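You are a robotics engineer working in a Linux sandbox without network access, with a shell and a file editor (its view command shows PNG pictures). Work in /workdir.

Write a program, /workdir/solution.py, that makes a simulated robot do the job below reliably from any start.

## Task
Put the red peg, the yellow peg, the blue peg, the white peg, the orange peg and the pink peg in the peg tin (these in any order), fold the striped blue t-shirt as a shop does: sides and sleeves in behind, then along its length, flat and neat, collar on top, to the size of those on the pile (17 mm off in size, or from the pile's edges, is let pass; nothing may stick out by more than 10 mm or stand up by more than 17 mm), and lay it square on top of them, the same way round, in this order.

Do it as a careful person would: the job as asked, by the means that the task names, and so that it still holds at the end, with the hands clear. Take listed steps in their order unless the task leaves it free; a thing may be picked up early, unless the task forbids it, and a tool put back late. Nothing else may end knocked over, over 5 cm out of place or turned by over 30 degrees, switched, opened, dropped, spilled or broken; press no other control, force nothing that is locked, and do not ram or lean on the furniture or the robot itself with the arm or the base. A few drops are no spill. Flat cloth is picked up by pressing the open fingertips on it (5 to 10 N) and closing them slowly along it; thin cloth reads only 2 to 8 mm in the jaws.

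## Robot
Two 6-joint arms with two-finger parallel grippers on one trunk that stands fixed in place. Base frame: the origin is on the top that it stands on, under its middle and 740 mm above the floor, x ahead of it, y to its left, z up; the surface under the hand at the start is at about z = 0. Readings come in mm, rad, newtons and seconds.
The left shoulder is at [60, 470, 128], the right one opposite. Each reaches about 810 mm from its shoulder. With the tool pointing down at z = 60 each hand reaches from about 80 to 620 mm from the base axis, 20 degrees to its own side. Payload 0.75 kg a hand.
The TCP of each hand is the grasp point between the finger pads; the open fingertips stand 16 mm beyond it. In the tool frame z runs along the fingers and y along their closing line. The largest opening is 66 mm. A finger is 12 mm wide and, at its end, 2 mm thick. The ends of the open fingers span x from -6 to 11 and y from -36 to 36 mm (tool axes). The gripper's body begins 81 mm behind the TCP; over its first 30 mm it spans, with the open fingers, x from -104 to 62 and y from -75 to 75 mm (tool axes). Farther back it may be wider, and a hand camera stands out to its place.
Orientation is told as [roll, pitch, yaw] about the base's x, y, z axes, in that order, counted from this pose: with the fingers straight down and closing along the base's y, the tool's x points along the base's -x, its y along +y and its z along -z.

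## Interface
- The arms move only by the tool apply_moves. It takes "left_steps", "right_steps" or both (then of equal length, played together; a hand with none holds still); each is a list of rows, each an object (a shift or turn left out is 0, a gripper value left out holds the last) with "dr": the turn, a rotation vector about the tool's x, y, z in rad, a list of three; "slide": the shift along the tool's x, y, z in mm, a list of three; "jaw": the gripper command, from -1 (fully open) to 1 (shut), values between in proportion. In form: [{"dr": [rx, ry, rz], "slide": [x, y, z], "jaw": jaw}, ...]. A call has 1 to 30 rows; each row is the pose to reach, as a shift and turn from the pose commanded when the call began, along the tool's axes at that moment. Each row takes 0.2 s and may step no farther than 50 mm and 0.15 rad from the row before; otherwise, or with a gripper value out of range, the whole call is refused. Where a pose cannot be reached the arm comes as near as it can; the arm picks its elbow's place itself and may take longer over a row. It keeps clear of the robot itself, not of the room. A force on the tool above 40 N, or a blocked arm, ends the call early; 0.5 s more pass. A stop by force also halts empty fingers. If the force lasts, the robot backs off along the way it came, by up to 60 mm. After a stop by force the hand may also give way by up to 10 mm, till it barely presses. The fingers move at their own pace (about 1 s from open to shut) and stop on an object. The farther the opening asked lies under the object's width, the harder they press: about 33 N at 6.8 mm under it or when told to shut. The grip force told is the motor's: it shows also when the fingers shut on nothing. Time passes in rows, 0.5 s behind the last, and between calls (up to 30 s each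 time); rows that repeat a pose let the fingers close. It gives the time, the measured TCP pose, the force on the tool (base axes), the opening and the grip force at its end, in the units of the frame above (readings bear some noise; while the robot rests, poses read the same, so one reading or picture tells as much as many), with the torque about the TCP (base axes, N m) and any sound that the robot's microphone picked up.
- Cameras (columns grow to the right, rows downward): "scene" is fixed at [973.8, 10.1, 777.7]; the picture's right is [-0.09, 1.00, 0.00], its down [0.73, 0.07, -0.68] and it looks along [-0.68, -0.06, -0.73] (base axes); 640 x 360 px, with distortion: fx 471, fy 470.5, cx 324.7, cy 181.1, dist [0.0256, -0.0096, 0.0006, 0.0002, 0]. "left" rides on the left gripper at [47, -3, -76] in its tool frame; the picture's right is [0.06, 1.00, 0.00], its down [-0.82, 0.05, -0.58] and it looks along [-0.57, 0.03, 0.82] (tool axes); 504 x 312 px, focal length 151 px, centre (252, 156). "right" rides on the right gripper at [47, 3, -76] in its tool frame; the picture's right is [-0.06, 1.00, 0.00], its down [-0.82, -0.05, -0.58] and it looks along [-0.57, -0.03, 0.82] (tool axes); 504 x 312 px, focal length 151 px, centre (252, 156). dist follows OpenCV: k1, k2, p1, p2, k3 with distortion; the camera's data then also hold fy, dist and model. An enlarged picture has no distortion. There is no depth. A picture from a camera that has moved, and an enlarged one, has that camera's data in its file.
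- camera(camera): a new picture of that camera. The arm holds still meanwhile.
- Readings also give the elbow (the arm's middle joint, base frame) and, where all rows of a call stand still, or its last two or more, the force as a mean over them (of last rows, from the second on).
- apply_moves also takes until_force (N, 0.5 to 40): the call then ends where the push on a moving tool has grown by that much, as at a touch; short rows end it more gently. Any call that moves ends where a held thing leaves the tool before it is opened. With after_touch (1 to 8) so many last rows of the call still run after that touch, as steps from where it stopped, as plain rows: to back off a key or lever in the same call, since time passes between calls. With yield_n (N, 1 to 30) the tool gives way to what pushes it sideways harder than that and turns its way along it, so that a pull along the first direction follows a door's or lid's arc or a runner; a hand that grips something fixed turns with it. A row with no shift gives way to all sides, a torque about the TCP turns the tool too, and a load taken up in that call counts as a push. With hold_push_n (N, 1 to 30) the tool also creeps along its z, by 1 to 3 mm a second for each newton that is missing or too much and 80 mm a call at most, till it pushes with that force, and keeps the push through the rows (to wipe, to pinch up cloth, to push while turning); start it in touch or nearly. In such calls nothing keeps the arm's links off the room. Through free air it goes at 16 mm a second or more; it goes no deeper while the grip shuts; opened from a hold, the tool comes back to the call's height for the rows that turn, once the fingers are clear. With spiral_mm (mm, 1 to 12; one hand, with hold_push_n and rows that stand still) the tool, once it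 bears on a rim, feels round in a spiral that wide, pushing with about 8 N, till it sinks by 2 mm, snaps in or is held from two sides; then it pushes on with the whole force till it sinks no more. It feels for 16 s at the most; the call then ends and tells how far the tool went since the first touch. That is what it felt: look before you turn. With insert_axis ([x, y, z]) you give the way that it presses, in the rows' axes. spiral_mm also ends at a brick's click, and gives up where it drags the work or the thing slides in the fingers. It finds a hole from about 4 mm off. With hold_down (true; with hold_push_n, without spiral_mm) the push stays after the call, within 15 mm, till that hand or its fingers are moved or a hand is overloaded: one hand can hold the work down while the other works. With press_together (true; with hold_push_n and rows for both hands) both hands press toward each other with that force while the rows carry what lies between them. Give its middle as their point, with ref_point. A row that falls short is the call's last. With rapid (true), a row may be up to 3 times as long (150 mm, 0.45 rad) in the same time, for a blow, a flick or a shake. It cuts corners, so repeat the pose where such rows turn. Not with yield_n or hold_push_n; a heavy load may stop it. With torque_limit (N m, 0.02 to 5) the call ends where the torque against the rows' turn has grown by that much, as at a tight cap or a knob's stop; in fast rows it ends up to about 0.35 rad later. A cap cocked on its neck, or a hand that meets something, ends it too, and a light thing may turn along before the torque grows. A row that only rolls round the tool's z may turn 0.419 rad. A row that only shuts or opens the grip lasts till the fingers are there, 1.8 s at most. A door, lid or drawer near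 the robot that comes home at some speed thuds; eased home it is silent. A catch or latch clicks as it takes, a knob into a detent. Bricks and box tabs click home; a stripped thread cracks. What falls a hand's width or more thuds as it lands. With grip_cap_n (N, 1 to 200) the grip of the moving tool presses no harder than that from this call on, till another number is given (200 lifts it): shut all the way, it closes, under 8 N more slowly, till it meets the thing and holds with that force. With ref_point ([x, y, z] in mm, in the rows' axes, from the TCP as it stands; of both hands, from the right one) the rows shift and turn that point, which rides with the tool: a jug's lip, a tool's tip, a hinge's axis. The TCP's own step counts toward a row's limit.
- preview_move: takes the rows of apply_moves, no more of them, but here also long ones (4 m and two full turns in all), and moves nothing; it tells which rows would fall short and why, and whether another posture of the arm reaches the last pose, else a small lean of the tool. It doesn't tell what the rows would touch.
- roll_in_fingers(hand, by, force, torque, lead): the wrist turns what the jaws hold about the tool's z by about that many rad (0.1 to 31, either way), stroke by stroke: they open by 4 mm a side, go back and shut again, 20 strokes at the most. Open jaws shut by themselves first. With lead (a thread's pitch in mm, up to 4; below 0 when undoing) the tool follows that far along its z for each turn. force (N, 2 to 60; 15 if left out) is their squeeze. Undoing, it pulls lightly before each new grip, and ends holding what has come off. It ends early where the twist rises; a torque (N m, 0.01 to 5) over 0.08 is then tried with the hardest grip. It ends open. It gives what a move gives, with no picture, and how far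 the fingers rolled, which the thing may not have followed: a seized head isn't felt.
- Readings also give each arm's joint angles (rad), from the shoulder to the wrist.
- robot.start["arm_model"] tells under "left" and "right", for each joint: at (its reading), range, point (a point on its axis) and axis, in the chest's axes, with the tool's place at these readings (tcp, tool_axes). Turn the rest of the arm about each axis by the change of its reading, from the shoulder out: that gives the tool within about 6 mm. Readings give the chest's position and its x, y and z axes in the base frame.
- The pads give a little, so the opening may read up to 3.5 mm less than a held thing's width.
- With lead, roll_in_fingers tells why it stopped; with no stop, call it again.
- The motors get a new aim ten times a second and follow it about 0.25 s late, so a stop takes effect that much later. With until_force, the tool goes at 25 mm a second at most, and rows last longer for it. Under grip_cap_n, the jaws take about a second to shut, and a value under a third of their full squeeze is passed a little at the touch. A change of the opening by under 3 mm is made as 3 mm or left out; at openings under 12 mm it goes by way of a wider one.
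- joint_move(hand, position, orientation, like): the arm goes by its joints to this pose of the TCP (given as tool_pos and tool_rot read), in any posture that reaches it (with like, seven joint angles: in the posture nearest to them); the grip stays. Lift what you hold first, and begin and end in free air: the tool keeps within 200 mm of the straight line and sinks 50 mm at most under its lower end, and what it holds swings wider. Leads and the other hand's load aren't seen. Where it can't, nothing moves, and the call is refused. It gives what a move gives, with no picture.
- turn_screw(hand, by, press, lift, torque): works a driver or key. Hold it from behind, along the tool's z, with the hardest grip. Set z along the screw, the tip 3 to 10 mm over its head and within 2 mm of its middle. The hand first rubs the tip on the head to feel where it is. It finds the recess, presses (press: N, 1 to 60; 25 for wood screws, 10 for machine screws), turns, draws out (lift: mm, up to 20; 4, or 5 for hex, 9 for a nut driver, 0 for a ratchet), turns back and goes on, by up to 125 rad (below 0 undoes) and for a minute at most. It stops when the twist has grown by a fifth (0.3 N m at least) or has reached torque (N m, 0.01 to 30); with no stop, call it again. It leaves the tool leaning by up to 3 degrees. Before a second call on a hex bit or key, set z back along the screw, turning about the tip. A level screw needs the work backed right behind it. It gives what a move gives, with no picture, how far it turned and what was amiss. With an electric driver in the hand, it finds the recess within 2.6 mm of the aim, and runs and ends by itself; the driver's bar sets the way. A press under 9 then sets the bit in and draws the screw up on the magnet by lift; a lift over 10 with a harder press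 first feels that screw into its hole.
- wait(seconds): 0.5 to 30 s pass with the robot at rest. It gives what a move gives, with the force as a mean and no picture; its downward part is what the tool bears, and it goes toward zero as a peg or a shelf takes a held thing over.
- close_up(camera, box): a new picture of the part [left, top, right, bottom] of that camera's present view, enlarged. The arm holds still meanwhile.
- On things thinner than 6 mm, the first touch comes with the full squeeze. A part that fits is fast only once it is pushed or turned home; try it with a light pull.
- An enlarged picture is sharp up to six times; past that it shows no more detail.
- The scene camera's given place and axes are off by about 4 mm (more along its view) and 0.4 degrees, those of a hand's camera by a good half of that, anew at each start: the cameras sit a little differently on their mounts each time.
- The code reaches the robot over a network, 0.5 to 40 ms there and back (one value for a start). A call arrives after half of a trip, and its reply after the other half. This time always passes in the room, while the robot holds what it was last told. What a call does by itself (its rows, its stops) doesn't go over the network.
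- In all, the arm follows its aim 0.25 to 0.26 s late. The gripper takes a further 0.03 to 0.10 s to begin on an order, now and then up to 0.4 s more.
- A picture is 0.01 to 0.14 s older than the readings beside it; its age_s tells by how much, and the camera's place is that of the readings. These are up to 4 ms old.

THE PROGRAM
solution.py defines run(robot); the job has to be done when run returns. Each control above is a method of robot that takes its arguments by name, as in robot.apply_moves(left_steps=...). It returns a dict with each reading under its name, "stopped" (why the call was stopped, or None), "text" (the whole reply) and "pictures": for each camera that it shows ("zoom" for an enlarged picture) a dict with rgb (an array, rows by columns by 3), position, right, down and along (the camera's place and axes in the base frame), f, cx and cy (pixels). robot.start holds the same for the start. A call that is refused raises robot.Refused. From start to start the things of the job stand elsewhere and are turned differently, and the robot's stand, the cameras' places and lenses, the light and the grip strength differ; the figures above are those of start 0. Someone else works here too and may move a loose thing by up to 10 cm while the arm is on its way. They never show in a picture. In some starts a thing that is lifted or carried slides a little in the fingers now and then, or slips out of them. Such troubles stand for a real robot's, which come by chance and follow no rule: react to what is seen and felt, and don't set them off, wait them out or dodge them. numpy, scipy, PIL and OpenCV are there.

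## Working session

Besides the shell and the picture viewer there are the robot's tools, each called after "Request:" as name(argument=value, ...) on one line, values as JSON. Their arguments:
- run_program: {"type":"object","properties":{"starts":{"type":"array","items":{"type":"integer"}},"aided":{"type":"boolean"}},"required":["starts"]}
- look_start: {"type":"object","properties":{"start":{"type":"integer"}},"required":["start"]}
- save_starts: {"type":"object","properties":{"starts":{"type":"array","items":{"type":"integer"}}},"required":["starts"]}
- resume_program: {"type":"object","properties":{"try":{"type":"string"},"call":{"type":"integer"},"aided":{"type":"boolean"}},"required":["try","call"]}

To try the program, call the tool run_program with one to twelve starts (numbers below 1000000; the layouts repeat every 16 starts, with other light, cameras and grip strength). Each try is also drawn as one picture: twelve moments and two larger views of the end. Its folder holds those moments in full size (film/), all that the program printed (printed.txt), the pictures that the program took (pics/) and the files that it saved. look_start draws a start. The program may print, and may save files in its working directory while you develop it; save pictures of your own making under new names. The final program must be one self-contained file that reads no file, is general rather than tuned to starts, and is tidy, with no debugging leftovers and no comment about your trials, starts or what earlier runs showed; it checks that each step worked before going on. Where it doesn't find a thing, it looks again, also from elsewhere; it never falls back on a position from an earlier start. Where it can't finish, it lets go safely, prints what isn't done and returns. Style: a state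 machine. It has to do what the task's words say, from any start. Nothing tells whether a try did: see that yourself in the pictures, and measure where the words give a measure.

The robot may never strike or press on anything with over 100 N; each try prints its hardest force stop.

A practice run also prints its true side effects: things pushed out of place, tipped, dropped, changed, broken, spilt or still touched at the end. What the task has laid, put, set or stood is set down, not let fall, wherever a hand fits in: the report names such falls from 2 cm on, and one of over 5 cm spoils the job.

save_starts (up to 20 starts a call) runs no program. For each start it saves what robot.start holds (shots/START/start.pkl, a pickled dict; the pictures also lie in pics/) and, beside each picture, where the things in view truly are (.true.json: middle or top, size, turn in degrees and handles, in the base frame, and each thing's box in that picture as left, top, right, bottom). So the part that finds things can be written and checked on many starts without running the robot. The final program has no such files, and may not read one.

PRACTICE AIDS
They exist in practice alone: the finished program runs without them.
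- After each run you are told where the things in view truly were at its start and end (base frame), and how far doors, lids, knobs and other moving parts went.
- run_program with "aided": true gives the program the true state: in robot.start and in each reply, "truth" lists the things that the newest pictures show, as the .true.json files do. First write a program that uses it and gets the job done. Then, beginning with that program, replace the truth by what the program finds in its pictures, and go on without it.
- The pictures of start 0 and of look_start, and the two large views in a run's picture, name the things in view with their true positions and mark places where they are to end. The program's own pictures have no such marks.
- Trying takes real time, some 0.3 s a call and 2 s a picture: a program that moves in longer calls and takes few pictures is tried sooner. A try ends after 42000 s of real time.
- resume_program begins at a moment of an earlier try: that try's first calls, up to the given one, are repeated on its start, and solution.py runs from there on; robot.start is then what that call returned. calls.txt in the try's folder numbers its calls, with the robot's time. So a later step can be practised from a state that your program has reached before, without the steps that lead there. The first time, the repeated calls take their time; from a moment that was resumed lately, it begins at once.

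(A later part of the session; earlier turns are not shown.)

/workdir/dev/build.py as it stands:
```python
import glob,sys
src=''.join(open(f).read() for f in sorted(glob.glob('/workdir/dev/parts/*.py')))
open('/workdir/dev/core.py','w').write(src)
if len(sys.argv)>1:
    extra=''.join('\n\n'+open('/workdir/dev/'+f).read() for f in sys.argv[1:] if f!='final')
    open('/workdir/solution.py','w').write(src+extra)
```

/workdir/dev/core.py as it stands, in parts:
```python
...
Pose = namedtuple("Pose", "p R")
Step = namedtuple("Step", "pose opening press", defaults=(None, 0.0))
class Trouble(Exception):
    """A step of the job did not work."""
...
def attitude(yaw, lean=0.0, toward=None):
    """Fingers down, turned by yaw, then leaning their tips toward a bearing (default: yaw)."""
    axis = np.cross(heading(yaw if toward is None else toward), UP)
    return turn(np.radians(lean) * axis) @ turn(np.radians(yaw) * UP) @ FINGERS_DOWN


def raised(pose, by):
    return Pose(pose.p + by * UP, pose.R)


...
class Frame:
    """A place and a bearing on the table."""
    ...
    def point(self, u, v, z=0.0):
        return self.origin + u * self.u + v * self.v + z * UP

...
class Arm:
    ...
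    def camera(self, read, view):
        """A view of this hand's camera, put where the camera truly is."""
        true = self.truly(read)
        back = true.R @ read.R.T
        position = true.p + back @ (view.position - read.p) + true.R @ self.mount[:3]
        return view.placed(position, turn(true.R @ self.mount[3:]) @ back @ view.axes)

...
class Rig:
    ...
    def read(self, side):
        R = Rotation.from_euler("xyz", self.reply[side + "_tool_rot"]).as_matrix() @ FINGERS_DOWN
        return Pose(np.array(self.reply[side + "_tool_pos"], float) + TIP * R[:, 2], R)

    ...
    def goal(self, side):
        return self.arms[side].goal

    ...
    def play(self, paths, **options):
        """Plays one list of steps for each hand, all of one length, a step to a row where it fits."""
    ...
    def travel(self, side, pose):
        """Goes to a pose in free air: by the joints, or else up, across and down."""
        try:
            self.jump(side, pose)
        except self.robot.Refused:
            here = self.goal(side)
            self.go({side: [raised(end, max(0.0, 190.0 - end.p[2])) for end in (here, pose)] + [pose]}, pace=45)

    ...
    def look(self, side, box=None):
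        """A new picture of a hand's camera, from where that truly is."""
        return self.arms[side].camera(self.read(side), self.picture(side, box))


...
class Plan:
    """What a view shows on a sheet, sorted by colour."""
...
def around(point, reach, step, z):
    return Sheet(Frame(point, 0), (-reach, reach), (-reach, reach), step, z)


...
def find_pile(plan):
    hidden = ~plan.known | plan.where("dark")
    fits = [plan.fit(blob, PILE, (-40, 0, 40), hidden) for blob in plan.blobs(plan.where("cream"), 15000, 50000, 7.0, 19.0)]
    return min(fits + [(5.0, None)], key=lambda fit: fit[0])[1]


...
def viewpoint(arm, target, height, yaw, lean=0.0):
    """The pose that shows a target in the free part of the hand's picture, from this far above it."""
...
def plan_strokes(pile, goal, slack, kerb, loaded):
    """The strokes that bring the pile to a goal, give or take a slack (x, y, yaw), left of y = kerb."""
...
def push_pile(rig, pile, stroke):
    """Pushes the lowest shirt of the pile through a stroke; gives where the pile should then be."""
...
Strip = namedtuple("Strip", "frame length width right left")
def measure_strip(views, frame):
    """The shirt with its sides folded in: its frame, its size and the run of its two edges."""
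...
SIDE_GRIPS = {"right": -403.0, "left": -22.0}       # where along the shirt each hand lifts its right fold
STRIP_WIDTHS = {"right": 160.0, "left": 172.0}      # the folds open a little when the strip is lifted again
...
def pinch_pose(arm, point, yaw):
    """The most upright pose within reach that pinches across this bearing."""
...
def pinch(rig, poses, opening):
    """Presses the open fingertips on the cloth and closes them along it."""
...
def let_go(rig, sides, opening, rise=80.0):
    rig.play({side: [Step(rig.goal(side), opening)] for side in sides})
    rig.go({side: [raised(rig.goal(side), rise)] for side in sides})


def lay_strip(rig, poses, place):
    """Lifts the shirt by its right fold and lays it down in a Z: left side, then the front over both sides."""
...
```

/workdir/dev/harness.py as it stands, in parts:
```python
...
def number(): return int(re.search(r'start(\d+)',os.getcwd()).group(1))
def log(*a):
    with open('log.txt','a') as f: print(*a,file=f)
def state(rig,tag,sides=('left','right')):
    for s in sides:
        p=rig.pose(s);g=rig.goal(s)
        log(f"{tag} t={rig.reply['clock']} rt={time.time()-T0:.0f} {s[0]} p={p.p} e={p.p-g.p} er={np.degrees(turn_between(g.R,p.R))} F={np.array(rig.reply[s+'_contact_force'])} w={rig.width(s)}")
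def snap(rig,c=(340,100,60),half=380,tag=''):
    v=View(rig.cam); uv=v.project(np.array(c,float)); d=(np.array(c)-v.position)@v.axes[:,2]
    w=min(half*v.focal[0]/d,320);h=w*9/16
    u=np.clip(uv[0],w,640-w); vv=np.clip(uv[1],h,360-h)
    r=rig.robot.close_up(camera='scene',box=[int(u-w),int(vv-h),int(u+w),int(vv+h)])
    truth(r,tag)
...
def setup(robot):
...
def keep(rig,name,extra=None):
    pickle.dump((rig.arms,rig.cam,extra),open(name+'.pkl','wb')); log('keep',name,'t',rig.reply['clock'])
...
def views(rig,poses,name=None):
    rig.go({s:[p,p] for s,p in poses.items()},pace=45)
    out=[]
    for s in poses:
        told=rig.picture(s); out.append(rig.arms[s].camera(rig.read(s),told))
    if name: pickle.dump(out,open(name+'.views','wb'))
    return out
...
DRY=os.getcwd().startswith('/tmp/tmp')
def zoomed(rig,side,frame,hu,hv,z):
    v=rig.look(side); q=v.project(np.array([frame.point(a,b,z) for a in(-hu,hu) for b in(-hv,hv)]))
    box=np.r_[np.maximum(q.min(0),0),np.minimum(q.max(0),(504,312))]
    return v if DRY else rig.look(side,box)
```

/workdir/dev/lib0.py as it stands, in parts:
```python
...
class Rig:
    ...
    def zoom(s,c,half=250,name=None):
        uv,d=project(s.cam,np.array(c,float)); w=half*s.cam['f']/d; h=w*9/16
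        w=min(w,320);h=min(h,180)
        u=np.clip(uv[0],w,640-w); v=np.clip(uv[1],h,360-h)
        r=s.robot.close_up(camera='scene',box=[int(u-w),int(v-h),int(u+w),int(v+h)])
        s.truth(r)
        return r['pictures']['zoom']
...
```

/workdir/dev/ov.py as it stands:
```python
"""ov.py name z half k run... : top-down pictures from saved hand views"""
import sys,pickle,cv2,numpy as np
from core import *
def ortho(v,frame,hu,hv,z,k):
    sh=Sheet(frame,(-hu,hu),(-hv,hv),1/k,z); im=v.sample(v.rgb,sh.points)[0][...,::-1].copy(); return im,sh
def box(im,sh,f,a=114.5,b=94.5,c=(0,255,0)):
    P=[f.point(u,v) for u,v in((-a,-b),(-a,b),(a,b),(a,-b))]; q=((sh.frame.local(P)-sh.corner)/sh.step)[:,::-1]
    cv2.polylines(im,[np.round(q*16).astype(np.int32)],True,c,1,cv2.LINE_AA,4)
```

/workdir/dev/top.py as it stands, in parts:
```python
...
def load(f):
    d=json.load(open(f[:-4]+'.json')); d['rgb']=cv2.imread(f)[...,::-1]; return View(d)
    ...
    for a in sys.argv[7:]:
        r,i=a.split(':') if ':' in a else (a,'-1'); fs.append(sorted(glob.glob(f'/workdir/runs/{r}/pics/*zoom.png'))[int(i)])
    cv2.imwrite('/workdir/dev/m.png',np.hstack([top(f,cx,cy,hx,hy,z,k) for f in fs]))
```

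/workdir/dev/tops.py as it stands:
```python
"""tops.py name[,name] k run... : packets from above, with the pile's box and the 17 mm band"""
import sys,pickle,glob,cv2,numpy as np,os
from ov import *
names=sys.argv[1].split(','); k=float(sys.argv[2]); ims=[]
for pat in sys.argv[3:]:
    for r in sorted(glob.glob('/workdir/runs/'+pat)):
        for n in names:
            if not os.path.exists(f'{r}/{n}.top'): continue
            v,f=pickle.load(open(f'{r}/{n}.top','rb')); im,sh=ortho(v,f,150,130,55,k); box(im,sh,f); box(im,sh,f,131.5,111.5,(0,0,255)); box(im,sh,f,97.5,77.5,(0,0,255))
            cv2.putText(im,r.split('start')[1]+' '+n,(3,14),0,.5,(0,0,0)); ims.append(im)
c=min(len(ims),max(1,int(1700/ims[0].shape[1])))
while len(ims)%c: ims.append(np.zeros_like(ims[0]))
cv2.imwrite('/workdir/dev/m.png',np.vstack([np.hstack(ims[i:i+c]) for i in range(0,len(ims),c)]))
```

Request:
run_program(starts=[12,28,44,60,76,92,108,124], aided=true)

```text
start 12: the program ran to its end; ended at 76 s after 40 calls; force stops 0; side effects: wl pile was pushed out of place; picture: runs/015_start12/film.png
truly, at the start (base frame, mm): peg middle [578.0, -381.0, 8.0], turned 97.0 degrees; tin top [244.0, -294.0, 4.0], turned 93.0 degrees; peg middle [569.0, -241.0, 8.0], turned -92.0 degrees; peg middle [377.0, -272.0, 8.0], turned 120.0 degrees; peg middle [512.0, -274.0, 8.0], turned 120.0 degrees; peg middle [462.0, -386.0, 8.0], turned -113.0 degrees; peg middle [406.0, -155.0, 8.0], turned 101.0 degrees; striped blue t-shirt middle [334.0, 100.0, 2.0], its own corners (two of the hem, then the upper outer ends) [[565.0, -67.0, 2.0], [566.0, 266.0, 2.0], [219.0, 352.0, 3.0], [219.0, -152.0, 3.0]], the middle of its top edge [131.0, 100.0, 2.0], 100% lying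 open; folded cream t-shirt middle [354.0, 540.0, 31.0], turned 106.0 degrees; peg tin middle [244.0, -294.0, 25.0], turned 93.0 degrees; folded red t-shirt middle [345.0, 529.0, 10.0], turned 104.0 degrees
truly, at the end (base frame, mm): peg middle [578.0, -381.0, 8.0], turned 97.0 degrees; tin top [244.0, -294.0, 4.0], turned 93.0 degrees; peg middle [569.0, -241.0, 8.0], turned -92.0 degrees; peg middle [377.0, -272.0, 8.0], turned 120.0 degrees; peg middle [512.0, -274.0, 8.0], turned 120.0 degrees; peg middle [462.0, -386.0, 8.0], turned -113.0 degrees; peg middle [406.0, -155.0, 8.0], turned 101.0 degrees; striped blue t-shirt middle [299.0, 268.0, 56.0], its own corners (two of the hem, then the upper outer ends) [[228.0, 174.0, 43.0], [210.0, 294.0, 50.0], [238.0, 248.0, 50.0], [208.0, 245.0, 43.0]], the middle of its top edge [190.0, 283.0, 43.0], 30% lying open; folded cream t-shirt middle [299.0, 267.0, 31.0], turned 91.0 degrees; folded red t-shirt middle [293.0, 266.0, 10.0], turned 92.0 degrees
EXC Trouble('a hand fell short of its goal: clock: 76.4\nleft_tool_pos: [419.5, 313.8, 183.7]\nleft_tool_rot: [0.038, -0.625, -1.525]\nleft_contact_force: [-0.1, -0.6, -5.4]\nleft_ft_torque: [-0.07, -0.12

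start 28: the program ran to its end; ended at 76 s after 40 calls; force stops 0; side effects: wl pile was pushed out of place; picture: runs/015_start28/film.png
truly, at the start (base frame, mm): peg middle [578.0, -381.0, 8.0], turned 97.0 degrees; tin top [244.0, -294.0, 4.0], turned 93.0 degrees; peg middle [569.0, -241.0, 8.0], turned -92.0 degrees; peg middle [377.0, -272.0, 8.0], turned 120.0 degrees; peg middle [512.0, -274.0, 8.0], turned 120.0 degrees; peg middle [462.0, -386.0, 8.0], turned -113.0 degrees; peg middle [406.0, -155.0, 8.0], turned 101.0 degrees; striped blue t-shirt middle [334.0, 100.0, 2.0], its own corners (two of the hem, then the upper outer ends) [[565.0, -67.0, 2.0], [566.0, 266.0, 2.0], [219.0, 352.0, 3.0], [219.0, -152.0, 3.0]], the middle of its top edge [131.0, 100.0, 2.0], 100% lying open; folded cream t-shirt middle [354.0, 540.0, 31.0], turned 106.0 degrees; folded red t-shirt middle [345.0, 529.0, 10.0], turned 104.0 degrees; peg tin middle [244.0, -294.0, 25.0], turned 93.0 degrees
truly, at the end (base frame, mm): peg middle [578.0, -381.0, 8.0], turned 97.0 degrees; tin top [244.0, -294.0, 4.0], turned 93.0 degrees; peg middle [569.0, -241.0, 8.0], turned -92.0 degrees; peg middle [377.0, -272.0, 8.0], turned 120.0 degrees; peg middle [512.0, -274.0, 8.0], turned 120.0 degrees; peg middle [462.0, -386.0, 8.0], turned -113.0 degrees; peg middle [406.0, -155.0, 8.0], turned 101.0 degrees; striped blue t-shirt middle [315.0, 267.0, 56.0], its own corners (two of the hem, then the upper outer ends) [[229.0, 213.0, 51.0], [246.0, 281.0, 51.0], [272.0, 262.0, 58.0], [247.0, 298.0, 65.0]], the middle of its top edge [199.0, 265.0, 43.0], 29% lying open; folded cream t-shirt middle [299.0, 269.0, 31.0], turned 92.0 degrees; folded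 red t-shirt middle [294.0, 265.0, 10.0], turned 92.0 degrees
EXC Trouble('a hand fell short of its goal: clock: 75.6\nleft_tool_pos: [431.1, 319.8, 185.4]\nleft_tool_rot: [0.033, -0.52, -1.518]\nleft_contact_force: [0.6, -0.4, -4.9]\nleft_ft_torque: [-0.07, -0.12,

start 44: the program ran to its end; ended at 79 s after 45 calls; force stops 0; side effects: wl pile was pushed out of place; picture: runs/015_start44/film.png
truly, at the start (base frame, mm): peg middle [578.0, -381.0, 8.0], turned 97.0 degrees; tin top [244.0, -294.0, 4.0], turned 93.0 degrees; peg middle [569.0, -241.0, 8.0], turned -92.0 degrees; peg middle [377.0, -272.0, 8.0], turned 120.0 degrees; peg middle [512.0, -274.0, 8.0], turned 120.0 degrees; peg middle [462.0, -386.0, 8.0], turned -113.0 degrees; peg middle [406.0, -155.0, 8.0], turned 101.0 degrees; striped blue t-shirt middle [334.0, 100.0, 2.0], its own corners (two of the hem, then the upper outer ends) [[565.0, -67.0, 2.0], [566.0, 266.0, 2.0], [219.0, 352.0, 3.0], [219.0, -152.0, 3.0]], the middle of its top edge [131.0, 100.0, 2.0], 100% lying open; folded cream t-shirt middle [354.0, 540.0, 31.0], turned 106.0 degrees; folded red t-shirt middle [345.0, 529.0, 10.0], turned 104.0 degrees; peg tin middle [244.0, -294.0, 25.0], turned 93.0 degrees
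truly, at the end (base frame, mm): peg middle [578.0, -381.0, 8.0], turned 97.0 degrees; tin top [244.0, -294.0, 4.0], turned 93.0 degrees; peg middle [569.0, -241.0, 8.0], turned -92.0 degrees; peg middle [377.0, -272.0, 8.0], turned 120.0 degrees; peg middle [512.0, -274.0, 8.0], turned 120.0 degrees; peg middle [462.0, -386.0, 8.0], turned -113.0 degrees; peg middle [406.0, -155.0, 8.0], turned 101.0 degrees; striped blue t-shirt middle [319.0, 273.0, 56.0], its own corners (two of the hem, then the upper outer ends) [[233.0, 217.0, 48.0], [242.0, 307.0, 48.0], [273.0, 245.0, 46.0], [258.0, 301.0, 66.0]], the middle of its top edge [207.0, 259.0, 43.0], 27% lying open; folded cream t-shirt middle [300.0, 270.0, 31.0], turned 92.0 degrees; peg tin middle [244.0, -294.0, 25.0], turned 93.0 degrees; folded red t-shirt middle [293.0, 266.0, 10.0], turned 92.0 degrees

start 60: the program ran to its end; ended at 85 s after 49 calls; force stops 0; side effects: wl pile was pushed out of place; picture: runs/015_start60/film.png
truly, at the start (base frame, mm): peg middle [578.0, -381.0, 8.0], turned 97.0 degrees; tin top [244.0, -294.0, 4.0], turned 93.0 degrees; peg middle [569.0, -241.0, 8.0], turned -92.0 degrees; peg middle [377.0, -272.0, 8.0], turned 120.0 degrees; peg middle [512.0, -274.0, 8.0], turned 120.0 degrees; peg middle [462.0, -386.0, 8.0], turned -113.0 degrees; peg middle [406.0, -155.0, 8.0], turned 101.0 degrees; striped blue t-shirt middle [334.0, 100.0, 2.0], its own corners (two of the hem, then the upper outer ends) [[565.0, -67.0, 2.0], [566.0, 266.0, 2.0], [219.0, 352.0, 3.0], [219.0, -152.0, 3.0]], the middle of its top edge [131.0, 100.0, 2.0], 100% lying open; folded cream t-shirt middle [354.0, 540.0, 31.0], turned 106.0 degrees; folded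 red t-shirt middle [345.0, 529.0, 10.0], turned 104.0 degrees; peg tin middle [244.0, -294.0, 25.0], turned 93.0 degrees
truly, at the end (base frame, mm): peg middle [578.0, -381.0, 8.0], turned 97.0 degrees; tin top [244.0, -294.0, 4.0], turned 93.0 degrees; peg middle [569.0, -241.0, 8.0], turned -92.0 degrees; peg middle [377.0, -272.0, 8.0], turned 120.0 degrees; peg middle [512.0, -274.0, 8.0], turned 120.0 degrees; peg middle [462.0, -386.0, 8.0], turned -113.0 degrees; peg middle [406.0, -155.0, 8.0], turned 101.0 degrees; striped blue t-shirt middle [314.0, 262.0, 54.0], its own corners (two of the hem, then the upper outer ends) [[230.0, 173.0, 48.0], [222.0, 280.0, 51.0], [260.0, 244.0, 50.0], [227.0, 250.0, 45.0]], the middle of its top edge [201.0, 274.0, 43.0], 31% lying open; folded cream t-shirt middle [301.0, 261.0, 31.0], turned 92.0 degrees; peg tin middle [244.0, -294.0, 25.0], turned 93.0 degrees; folded red t-shirt middle [296.0, 258.0, 10.0], turned 93.0 degrees

start 76: the program ran to its end; ended at 76 s after 40 calls; force stops 0; side effects: wl pile was pushed out of place; picture: runs/015_start76/film.png
truly, at the start (base frame, mm): peg middle [578.0, -381.0, 8.0], turned 97.0 degrees; tin top [244.0, -294.0, 4.0], turned 93.0 degrees; peg middle [569.0, -241.0, 8.0], turned -92.0 degrees; peg middle [377.0, -272.0, 8.0], turned 120.0 degrees; peg middle [512.0, -274.0, 8.0], turned 120.0 degrees; peg middle [462.0, -386.0, 8.0], turned -113.0 degrees; peg middle [406.0, -155.0, 8.0], turned 101.0 degrees; striped blue t-shirt middle [334.0, 100.0, 2.0], its own corners (two of the hem, then the upper outer ends) [[565.0, -67.0, 2.0], [566.0, 266.0, 2.0], [219.0, 352.0, 3.0], [219.0, -152.0, 3.0]], the middle of its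 top edge [131.0, 100.0, 2.0], 100% lying open; peg tin middle [244.0, -294.0, 25.0], turned 93.0 degrees
truly, at the end (base frame, mm): peg middle [578.0, -381.0, 8.0], turned 97.0 degrees; tin top [244.0, -294.0, 4.0], turned 93.0 degrees; peg middle [569.0, -241.0, 8.0], turned -92.0 degrees; peg middle [377.0, -272.0, 8.0], turned 120.0 degrees; peg middle [512.0, -274.0, 8.0], turned 120.0 degrees; peg middle [462.0, -386.0, 8.0], turned -113.0 degrees; peg middle [406.0, -155.0, 8.0], turned 101.0 degrees; striped blue t-shirt middle [312.0, 276.0, 59.0], its own corners (two of the hem, then the upper outer ends) [[261.0, 247.0, 48.0], [233.0, 277.0, 56.0], [268.0, 294.0, 58.0], [250.0, 308.0, 63.0]], the middle of its top edge [199.0, 276.0, 43.0], 26% lying open; folded cream t-shirt middle [299.0, 270.0, 31.0], turned 91.0 degrees; folded red t-shirt middle [293.0, 266.0, 10.0], turned 92.0 degrees
EXC Trouble('a hand fell short of its goal: clock: 76.2\nleft_tool_pos: [407.5, 318.5, 183.5]\nleft_tool_rot: [0.046, -0.62, -1.524]\nleft_contact_force: [0.3, 0.0, -4.3]\nleft_ft_torque: [0.04, -0.1, -0.

start 92: the program ran to its end; ended at 82 s after 44 calls; force stops 0; side effects: wl pile was pushed out of place; picture: runs/015_start92/film.png
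truly, at the start (base frame, mm): peg middle [578.0, -381.0, 8.0], turned 97.0 degrees; tin top [244.0, -294.0, 4.0], turned 93.0 degrees; peg middle [569.0, -241.0, 8.0], turned -92.0 degrees; peg middle [377.0, -272.0, 8.0], turned 120.0 degrees; peg middle [512.0, -274.0, 8.0], turned 120.0 degrees; peg middle [462.0, -386.0, 8.0], turned -113.0 degrees; peg middle [406.0, -155.0, 8.0], turned 101.0 degrees; striped blue t-shirt middle [334.0, 100.0, 2.0], its own corners (two of the hem, then the upper outer ends) [[565.0, -67.0, 2.0], [566.0, 266.0, 2.0], [219.0, 352.0, 3.0], [219.0, -152.0, 3.0]], the middle of its top edge [131.0, 100.0, 2.0], 100% lying open; folded cream t-shirt middle [354.0, 540.0, 31.0], turned 106.0 degrees; folded red t-shirt middle [345.0, 529.0, 10.0], turned 104.0 degrees; peg tin middle [244.0, -294.0, 25.0], turned 93.0 degrees
truly, at the end (base frame, mm): peg middle [578.0, -381.0, 8.0], turned 97.0 degrees; tin top [244.0, -294.0, 4.0], turned 93.0 degrees; peg middle [569.0, -241.0, 8.0], turned -92.0 degrees; peg middle [377.0, -272.0, 8.0], turned 120.0 degrees; peg middle [512.0, -274.0, 8.0], turned 120.0 degrees; peg middle [462.0, -386.0, 8.0], turned -113.0 degrees; peg middle [406.0, -155.0, 8.0], turned 101.0 degrees; striped blue t-shirt middle [315.0, 281.0, 55.0], its own corners (two of the hem, then the upper outer ends) [[243.0, 239.0, 57.0], [216.0, 313.0, 51.0], [252.0, 259.0, 48.0], [260.0, 311.0, 60.0]], the middle of its top edge [208.0, 293.0, 43.0], 28% lying open; folded cream t-shirt middle [300.0, 268.0, 31.0], turned 92.0 degrees; folded red t-shirt middle [293.0, 264.0, 10.0], turned 91.0 degrees
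EXC Trouble('a hand fell short of its goal: clock: 82.3\nleft_tool_pos: [427.6, 324.2, 182.7]\nleft_tool_rot: [0.031, -0.517, -1.513]\nleft_contact_force: [0.3, -0.3, -4.0]\nleft_ft_torque: [0.03, -0.07,

start 108: the program ran to its end; ended at 79 s after 45 calls; force stops 0; side effects: wl pile was pushed out of place; picture: runs/015_start108/film.png
truly, at the start (base frame, mm): peg middle [578.0, -381.0, 8.0], turned 97.0 degrees; tin top [244.0, -294.0, 4.0], turned 93.0 degrees; peg middle [569.0, -241.0, 8.0], turned -92.0 degrees; peg middle [377.0, -272.0, 8.0], turned 120.0 degrees; peg middle [512.0, -274.0, 8.0], turned 120.0 degrees; peg middle [462.0, -386.0, 8.0], turned -113.0 degrees; peg middle [406.0, -155.0, 8.0], turned 101.0 degrees; striped blue t-shirt middle [334.0, 100.0, 2.0], its own corners (two of the hem, then the upper outer ends) [[565.0, -67.0, 2.0], [566.0, 266.0, 2.0], [219.0, 352.0, 3.0], [219.0, -152.0, 3.0]], the middle of its top edge [131.0, 100.0, 2.0], 100% lying open; peg tin middle [244.0, -294.0, 25.0], turned 93.0 degrees
truly, at the end (base frame, mm): peg middle [578.0, -381.0, 8.0], turned 97.0 degrees; tin top [244.0, -294.0, 4.0], turned 93.0 degrees; peg middle [569.0, -241.0, 8.0], turned -92.0 degrees; peg middle [377.0, -272.0, 8.0], turned 120.0 degrees; peg middle [512.0, -274.0, 8.0], turned 120.0 degrees; peg middle [462.0, -386.0, 8.0], turned -113.0 degrees; peg middle [406.0, -155.0, 8.0], turned 101.0 degrees; striped blue t-shirt middle [314.0, 272.0, 55.0], its own corners (two of the hem, then the upper outer ends) [[231.0, 216.0, 59.0], [223.0, 288.0, 51.0], [240.0, 241.0, 48.0], [253.0, 305.0, 61.0]], the middle of its top edge [201.0, 261.0, 43.0], 27% lying open; folded cream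 t-shirt middle [299.0, 268.0, 31.0], turned 93.0 degrees; peg tin middle [244.0, -294.0, 25.0], turned 93.0 degrees; folded red t-shirt middle [293.0, 265.0, 10.0], turned 93.0 degrees

start 124: the program ran to its end; ended at 84 s after 49 calls; force stops 0; side effects: wl pile was pushed out of place; picture: runs/015_start124/film.png
truly, at the start (base frame, mm): peg middle [578.0, -381.0, 8.0], turned 97.0 degrees; tin top [244.0, -294.0, 4.0], turned 93.0 degrees; peg middle [569.0, -241.0, 8.0], turned -92.0 degrees; peg middle [377.0, -272.0, 8.0], turned 120.0 degrees; peg middle [512.0, -274.0, 8.0], turned 120.0 degrees; peg middle [462.0, -386.0, 8.0], turned -113.0 degrees; peg middle [406.0, -155.0, 8.0], turned 101.0 degrees; striped blue t-shirt middle [334.0, 100.0, 2.0], its own corners (two of the hem, then the upper outer ends) [[565.0, -67.0, 2.0], [565.0, 266.0, 2.0], [219.0, 352.0, 3.0], [219.0, -152.0, 3.0]], the middle of its top edge [131.0, 100.0, 2.0], 100% lying open; peg tin middle [244.0, -294.0, 25.0], turned 93.0 degrees
truly, at the end (base frame, mm): peg middle [578.0, -381.0, 8.0], turned 97.0 degrees; tin top [244.0, -294.0, 4.0], turned 93.0 degrees; peg middle [569.0, -241.0, 8.0], turned -92.0 degrees; peg middle [377.0, -272.0, 8.0], turned 120.0 degrees; peg middle [512.0, -274.0, 8.0], turned 120.0 degrees; peg middle [462.0, -386.0, 8.0], turned -113.0 degrees; peg middle [406.0, -155.0, 8.0], turned 101.0 degrees; striped blue t-shirt middle [316.0, 272.0, 56.0], its own corners (two of the hem, then the upper outer ends) [[235.0, 209.0, 56.0], [223.0, 320.0, 51.0], [247.0, 267.0, 47.0], [243.0, 274.0, 58.0]], the middle of its top edge [205.0, 275.0, 43.0], 29% lying open; folded cream t-shirt middle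 [300.0, 268.0, 31.0], turned 92.0 degrees; peg tin middle [244.0, -294.0, 25.0], turned 93.0 degrees; folded red t-shirt middle [294.0, 262.0, 10.0], turned 91.0 degrees
```

```bash
cd /workdir/runs; for r in 12 76 28 92 44 108 60 124; do echo == $r; grep -E "^strip|^out|T packet|Trouble|^shut" 015_start$r/log.txt | tail -n +3 | cut -c1-170| sed 's/er=.*w=/w=/'; done; cd ../dev; python3 tops.py packet 1.6 015*t{12,28,44,60,76,92,108,124}
```

```text
== 12
strip [560.2  55.5   0. ] -1.5 425.5 181.0 [-93. -92. -90. -90. -91. -92. -90. -89. -87. -85.] [88. 91. 91. 94. 94. 92. 89. 87. 86. 86.]
out0 (array([404.2, 279.1,   0. ]), 4.4) guess [391.4 268.2   0. ] 1.6
out1 (array([295.7, 274.8,   0. ]), 2.8) guess [294.3 272.7   0. ] 2.3
shut t=61.6 rt=812 l p=[343.4  91.6   7.6] e=[-1.7 -1.5  1.6] w=7.2
shut t=61.6 rt=812 r p=[342.9  30.7  10. ] e=[-0.5  1.6  4. ] w=7.0
    raise Trouble("a hand fell short of its goal: " + self.reply["text"][:600])
core.Trouble: a hand fell short of its goal: clock: 76.4
== 76
strip [563.7  67.3   0. ] 0.4 421.0 182.0 [-91. -92. -91. -91. -91. -91. -90. -91. -90. -91.] [93. 92. 91. 90. 90. 91. 91. 91. 91. 92.]
out0 (array([403.1, 285.4,   0. ]), 4.4) guess [393.1 273.2   0. ] 1.7
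out1 (array([299.1, 280.2,   0. ]), 3.0) guess [294.1 278.6   0. ] 2.7
shut t=61.7 rt=830 l p=[347.5  96.2   7.5] e=[-0.  -1.4  1.5] w=6.1
shut t=61.7 rt=830 r p=[349.1  34.7  10. ] e=[1.1 1.1 4. ] w=7.4
    raise Trouble("a hand fell short of its goal: " + self.reply["text"][:600])
core.Trouble: a hand fell short of its goal: clock: 76.2
== 28
strip [563.9  64.9   0. ] 0.3 417.5 174.0 [-87. -87. -86. -86. -86. -87. -89. -89. -89. -90.] [86. 87. 85. 86. 87. 88. 89. 88. 88. 87.]
out0 (array([407.8, 275.8,   0. ]), 3.1) guess [401.2 267.7   0. ] 1.9
out1 (array([303.2, 275.1,   0. ]), 3.1) guess [294.6 270.8   0. ] 2.0
shut t=61.3 rt=784 l p=[347.2 103.3   6.7] e=[-0.5 -0.5  0.7] w=7.3
shut t=61.3 rt=784 r p=[349.6  23.8   9.8] e=[1.4 0.  3.8] w=6.9
    raise Trouble("a hand fell short of its goal: " + self.reply["text"][:600])
core.Trouble: a hand fell short of its goal: clock: 75.6
== 92
strip [559.3  58.8   0. ] -1.2 414.0 182.0 [-92. -92. -90. -92. -92. -92. -91. -90. -89. -86.] [89. 90. 91. 94. 93. 93. 91. 90. 88. 87.]
out0 (array([398.4, 282.3,   0. ]), 2.9) guess [397.3 271.2   0. ] 1.6
out1 (array([304. , 279.5,   0. ]), 3.7) guess [294.2 277.1   0. ] 2.7
out2 (array([305.1, 279.3,   0. ]), 3.3) guess [304.6 269.    0. ] 2.7
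shut t=68.0 rt=797 l p=[344.3 101.8   6.8] e=[ 0.1 -1.6  0.8] w=6.8
shut t=68.0 rt=797 r p=[342.3  24.3   9.7] e=[-0.2  0.8  3.7] w=8.0
    raise Trouble("a hand fell short of its goal: " + self.reply["text"][:600])
core.Trouble: a hand fell short of its goal: clock: 82.3
== 44
strip [562.9  63.    0. ] -0.2 414.5 184.0 [-91. -92. -90. -91. -92. -92. -91. -92. -94. -94.] [92. 92. 90. 90. 92. 92. 92. 93. 94. 92.]
out0 (array([400.5, 283.4,   0. ]), 3.9) guess [396.  272.6   0. ] 1.7
out1 (array([300.1, 280.1,   0. ]), 3.0) guess [294.3 277.5   0. ] 2.5
shut t=61.5 rt=814 l p=[347.1 111.2   6.7] e=[-0.  -0.7  0.7] w=6.2
shut t=61.5 rt=814 r p=[346.9  17.1   9.7] e=[0.2 1.2 3.7] w=6.6
  T packet top 79.0 open 0.27 own [[233, 217, 48], [242, 307, 48], [273, 245, 46], [258, 301, 66]] neck [207.0, 259.0, 43.0] 
== 108
strip [562.6  62.4   0. ] -0.2 417.0 182.0 [-87. -90. -90. -91. -92. -93. -91. -90. -91. -93.] [91. 90. 89. 89. 90. 91. 92. 92. 92. 91.]
out0 (array([402.7, 282.7,   0. ]), 4.8) guess [392.  270.6   0. ] 1.6
out1 (array([297. , 278.2,   0. ]), 3.7) guess [294.1 275.7   0. ] 2.5
shut t=61.5 rt=808 l p=[346.3 109.7   6.3] e=[-0.4 -1.3  0.3] w=6.3
shut t=61.5 rt=808 r p=[348.5  14.9   9.8] e=[ 2.1 -0.2  3.8] w=6.3
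  T packet top 82.0 open 0.27 own [[231, 216, 59], [223, 288, 51], [240, 241, 48], [253, 305, 61]] neck [201.0, 261.0, 43.0] 
== 60
strip [566.7  64.5   0. ] 0.5 423.0 176.0 [-87. -89. -88. -88. -88. -88. -87. -88. -88. -85.] [87. 88. 87. 88. 88. 88. 87. 88. 88. 87.]
out0 (array([407.8, 278. ,   0. ]), 4.2) guess [392.  267.1   0. ] 1.6
out1 (array([297.7, 275.8,   0. ]), 2.7) guess [294.3 271.5   0. ] 2.4
out2 (array([300.5, 269.5,   0. ]), 3.3) guess [298.1 265.2   0. ] 2.0
shut t=69.4 rt=842 l p=[349.2 117.6   6.6] e=[-0.9 -1.   0.6] w=6.7
shut t=69.4 rt=842 r p=[354.6   5.8   9.6] e=[ 3.5 -0.8  3.6] w=6.5
  T packet top 83.0 open 0.31 own [[230, 173, 48], [222, 280, 51], [260, 244, 50], [227, 250, 45]] neck [201.0, 274.0, 43.0] 
== 124
strip [563.4  64.2   0. ] 0.2 422.0 180.0 [-89. -90. -90. -90. -92. -92. -90. -89. -87. -87.] [92. 91. 89. 89. 90. 89. 90. 90. 89. 88.]
out0 (array([405.2, 282.6,   0. ]), 3.7) guess [397.5 270.4   0. ] 1.8
out1 (array([301.4, 278.3,   0. ]), 4.5) guess [294.1 276.2   0. ] 2.9
out2 (array([302.2, 277.7,   0. ]), 4.1) guess [302.1 267.8   0. ] 3.2
shut t=68.2 rt=874 l p=[346.4 118.4   7. ] e=[-0.8 -1.2  1. ] w=3.9
shut t=68.2 rt=874 r p=[350.    6.9   9.5] e=[ 2.5 -0.7  3.5] w=7.0
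  T packet top 79.0 open 0.29 own [[235, 209, 56], [223, 320, 51], [247, 267, 47], [243, 274, 58]] neck [205.0, 275.0, 43.0] 
```

View /workdir/dev/m.png

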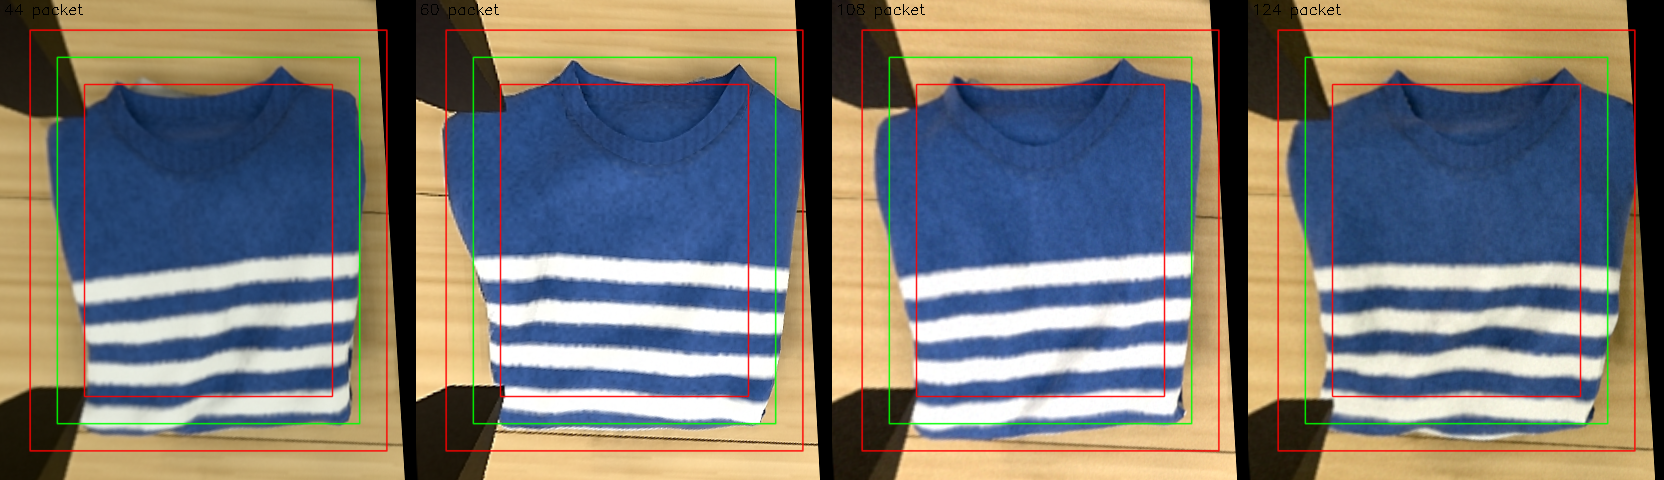

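```bash
cd /workdir/runs; grep -E "out of reach|clear|row [0-9]" 015_start{12,28}/log.txt | cut -c1-300; grep -E "^laid" 015_start{12,28,44,60}/log.txt | grep -v "t=2" | cut -c1-170; cd ../dev; python3 - <<'EOF'
import cv2,glob,numpy as np
ims=[]
for n in (12,76,28,92,44,108,60,124):
    fs=sorted(glob.glob(f'/workdir/runs/015_start{n}/film/*.png')); im=cv2.imread(fs[-1]); h,w=im.shape[:2]
    c=im[int(h*.42):int(h*.85),int(w*.55):int(w*.83)]; c=cv2.resize(c,(420,360),interpolation=cv2.INTER_CUBIC); cv2.putText(c,str(n),(3,14),0,.5,(0,0,255)); ims.append(c)
print(im.shape)
cv2.imwrite('m.png',np.vstack([np.hstack(ims[:4]),np.hstack(ims[4:])]))
EOF
```

```text
015_start12/log.txt:laid t=70.2 rt=1106 l p=[382.6 311.3  66.1] e=[ 1.7 -1.8  0.1] er=[-0.2  0.1 -0.2] F=[-8.9 -0.5  1. ] w=7.0
015_start12/log.txt:laid t=70.2 rt=1106 r p=[380.5 249.9  72.6] e=[-3.8  4.7  6.6] er=[ 0.4 -0.3  0.4] F=[-6.  -4.3  6.7] w=3.0
015_start28/log.txt:laid t=69.7 rt=1119 l p=[387.4 321.   65.3] e=[-0.4 -0.7 -0.7] er=[-0.3  0.3 -0.1] F=[-8.1 -0.1 -0.2] w=6.9
015_start28/log.txt:laid t=69.7 rt=1119 r p=[387.4 242.4  74.7] e=[-4.9  4.5  8.7] er=[ 0.5 -0.3  0.6] F=[-5.2 -3.2  4.7] w=6.6
015_start44/log.txt:laid t=70.2 rt=1210 l p=[384.9 332.6  65.1] e=[ 0.6 -2.1 -0.9] er=[-0.5  0.2 -0.2] F=[-7.5  0.   0.6] w=6.2
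015_start44/log.txt:laid t=70.2 rt=1210 r p=[387.9 238.9  77.8] e=[-1.7  4.1 11.8] er=[ 1.3 -0.3  0.3] F=[-1.7  1.   4.2] w=6.1
015_start60/log.txt:laid t=77.7 rt=1157 l p=[384.6 331.8  65. ] e=[ 0.6 -0.7 -1. ] er=[-0.2  0.3 -0.3] F=[-8.4  0.3  0.6] w=4.6
015_start60/log.txt:laid t=77.7 rt=1157 r p=[388.7 220.3  73.3] e=[-2.1  3.6  7.3] er=[ 0.8 -0.2 -0. ] F=[-4.2 -3.8  4. ] w=6.3
(400, 640, 3)
```

View /workdir/dev/m.png

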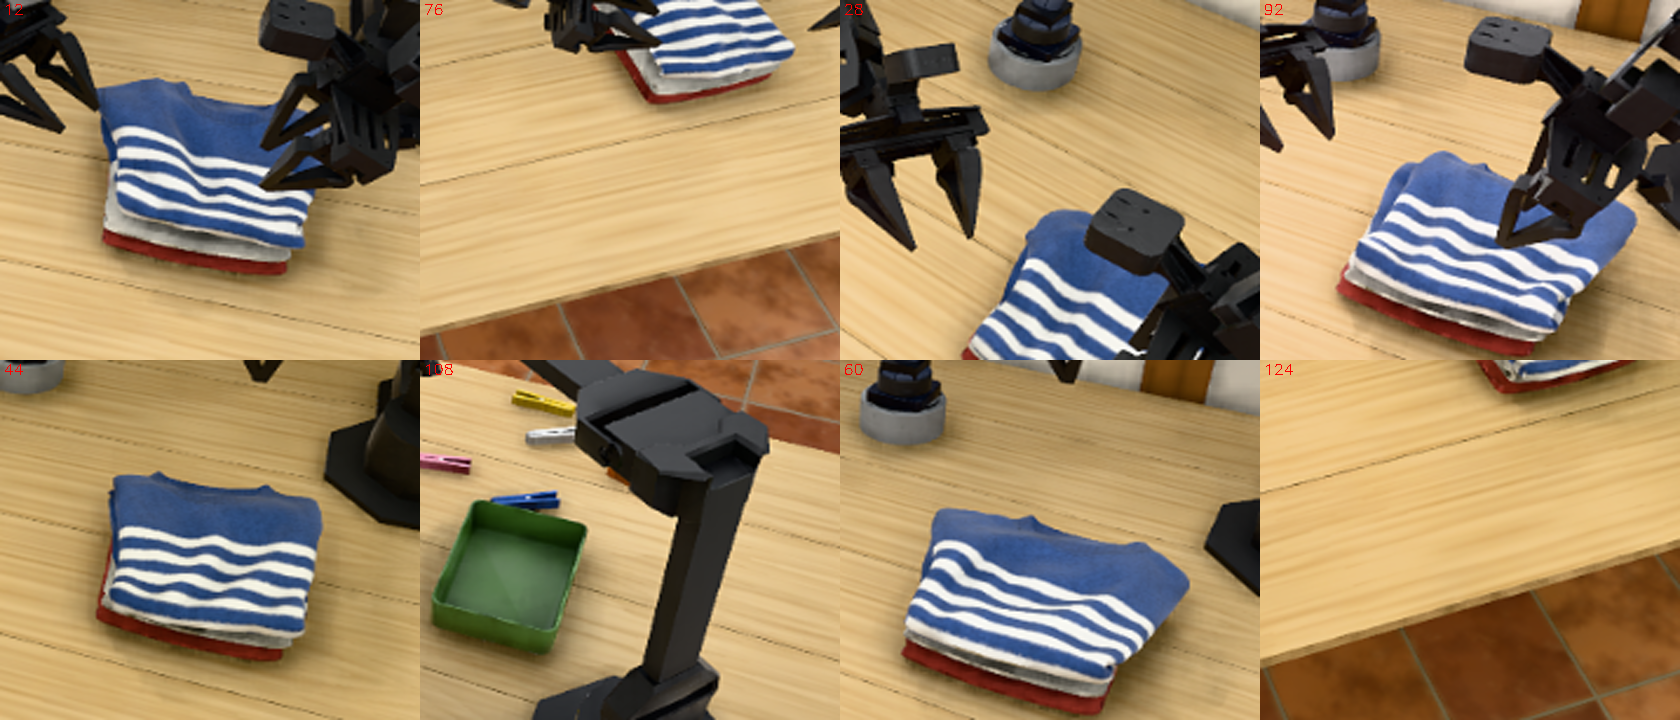

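```bash
cd /workdir/dev; python3 - <<'EOF'
p='parts/20_arm.py'; s=open(p).read()
s=s.replace('''raise Trouble("a hand fell short of its goal: " + self.reply["text"][:600])''','''raise Trouble("a hand fell short of its goal " + str([l for l in self.reply["text"].splitlines() if "row" in l]))''')
open(p,'w').write(s)
EOF
python3 build.py
cat > ../solution.py <<'EOF'
import sys; sys.path.insert(0,'/workdir/dev')
from harness import *
import core
def see_pile(rig,guess,name,search=False):
    rig.travel('left',viewpoint(rig.arms['left'],guess.point(0,0,40),340,guess.yaw-90))
    v=rig.look('left'); f=guess if DRY else find_pile(Plan(v,around(guess.origin,260,2.0,33)))
    log(name,f and (f.origin,round(f.yaw,1)),'guess',guess.origin,round(guess.yaw,1))
    return f or guess
def inspect(rig,pile,name):
    rig.travel('left',viewpoint(rig.arms['left'],pile.point(0,-15,60),340,pile.yaw-90))
    pickle.dump((zoomed(rig,'left',pile,150,130,60),pile),open(name+'.top','wb')); snap(rig,pile.point(0,0,50),190,name)
def mid(f,u,g,z,lr,ll): return {"right":Pose(f.point(u,-g,z),attitude(f.yaw+84,lr)),"left":Pose(f.point(u,g,z),attitude(f.yaw-90,ll))}
@guarded
def run(robot):
    rig,shirt=setup(robot); k=number()//16; A=rig.arms; W=Frame((545,40),-1.0); u=-218
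    w,margin,ten,l0,l1=[(172,14,9,(48,26),(48,26)),(172,22,9,(32,18),(65,42)),(186,56,7,(48,30),(48,30)),(184,47,7,(40,22),(65,40))][k%4]
    core.STRIP_WIDTHS.update(right=w,left=w+2)
    P={s:pinch_pose(A[s],shirt.point(U,6-STRIP_WIDTHS[s]/2,3),shirt.yaw) for s,U in SIDE_GRIPS.items()}
    rig.travel('left',Pose(np.array([450.,200,200]),attitude(0)))
    for s in P: rig.travel(s,raised(P[s],70))
    pinch(rig,P,40); lay_strip(rig,P,W); state(rig,'laid'); let_go(rig,P,40)
    vs=views(rig,{'left':viewpoint(A['left'],W.point(-220,30,9),290,-90,18),'right':viewpoint(A['right'],W.point(-220,-30,9),290,90,18)},'strip')
    strip=measure_strip(vs,W) if not DRY else Strip(W,435,182,np.zeros(400),np.zeros(400))
    log('strip',strip.frame.origin,round(strip.frame.yaw,1),strip.length,strip.width,strip.right[::40],strip.left[::40])
    pile=home=see_pile(rig,Frame((354,550),16),'home'); kerb=strip.frame.point(-220,strip.width/2)[1]+8; Q=Frame((280,kerb+97),0)
    for i in range(3):
        plan=plan_strokes(pile,Q,(12,12,5),kerb-10,False)
        if not plan: break
        pile=see_pile(rig,push_pile(rig,pile,plan[0]),f'out{i}')
    f=strip.frame; g=strip.width/2-margin; P=mid(f,u,g,6,*l0)
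    rig.travel('left',raised(P['left'],150)); keep(rig,'c',(strip,pile))
    pinch(rig,P,50); state(rig,'shut')
    def go(*w,pace=30): rig.go({s:[p[s] for p in w] for s in A},pace=pace)
    lm=np.add(l0,l1)/2; G=g+ten
    go(mid(f,u,g+2,20,*l0),mid(f,u-20,G,130,*lm),mid(f,u-40,G,240,*l1),mid(pile,-150,G,277,*l1)); state(rig,'top'); snap(rig,pile.point(-150,0,170),230)
    go(*[mid(pile,a,G,42+z,*l) for a,z,l in((-125,200,l1),(-25,115,l1),(62,38,lm),(87,24,l0))],pace=20); state(rig,'laid')
    rig.play({s:[Step(rig.goal(s),50)] for s in A})
    go(mid(pile,108,G,69,*l0),mid(pile,100,G+25,150,*l0),pace=14)
    rig.travel('right',Pose(np.array([330.,-100,200]),attitude(60,20)))
    inspect(rig,pile,'packet'); keep(rig,'d',pile)
EOF
python3 dry.py 12 44 60; cat > hang.py <<'EOF'
"""hang.py index width run... : the index-th scene zoom of each run"""
import sys,glob,cv2,numpy as np,json
idx=[int(i) for i in sys.argv[1].split(',')]; W=int(sys.argv[2]); ims=[]
for i in idx:
  for pat in sys.argv[3:]:
    for r in sorted(glob.glob('/workdir/runs/'+pat)):
        fs=[f for f in sorted(glob.glob(r+'/pics/*zoom.png')) if json.load(open(f[:-4]+'.json'))['position'][2]>600]
        if not -len(fs)<=i<len(fs): continue
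        im=cv2.imread(fs[i]); h,w=im.shape[:2]; im=cv2.resize(im[:,w//2-h*5//8:w//2+h*5//8],(W,W*4//5),interpolation=cv2.INTER_AREA); cv2.putText(im,r.split('start')[1],(3,14),0,.5,(0,0,255)); ims.append(im)
c=min(len(ims),1700//W)
while len(ims)%c: ims.append(np.zeros_like(ims[0]))
cv2.imwrite('/workdir/dev/m1.png',np.vstack([np.hstack(ims[i:i+c]) for i in range(0,len(ims),c)]))
EOF
```

```text
12 ok 41 calls 75 s 8 pics /tmp/tmpc5g808c3_start12
44 ok 41 calls 75 s 8 pics /tmp/tmp6tllqn6g_start44
60 ok 41 calls 75 s 8 pics /tmp/tmpfvqj58pb_start60
```

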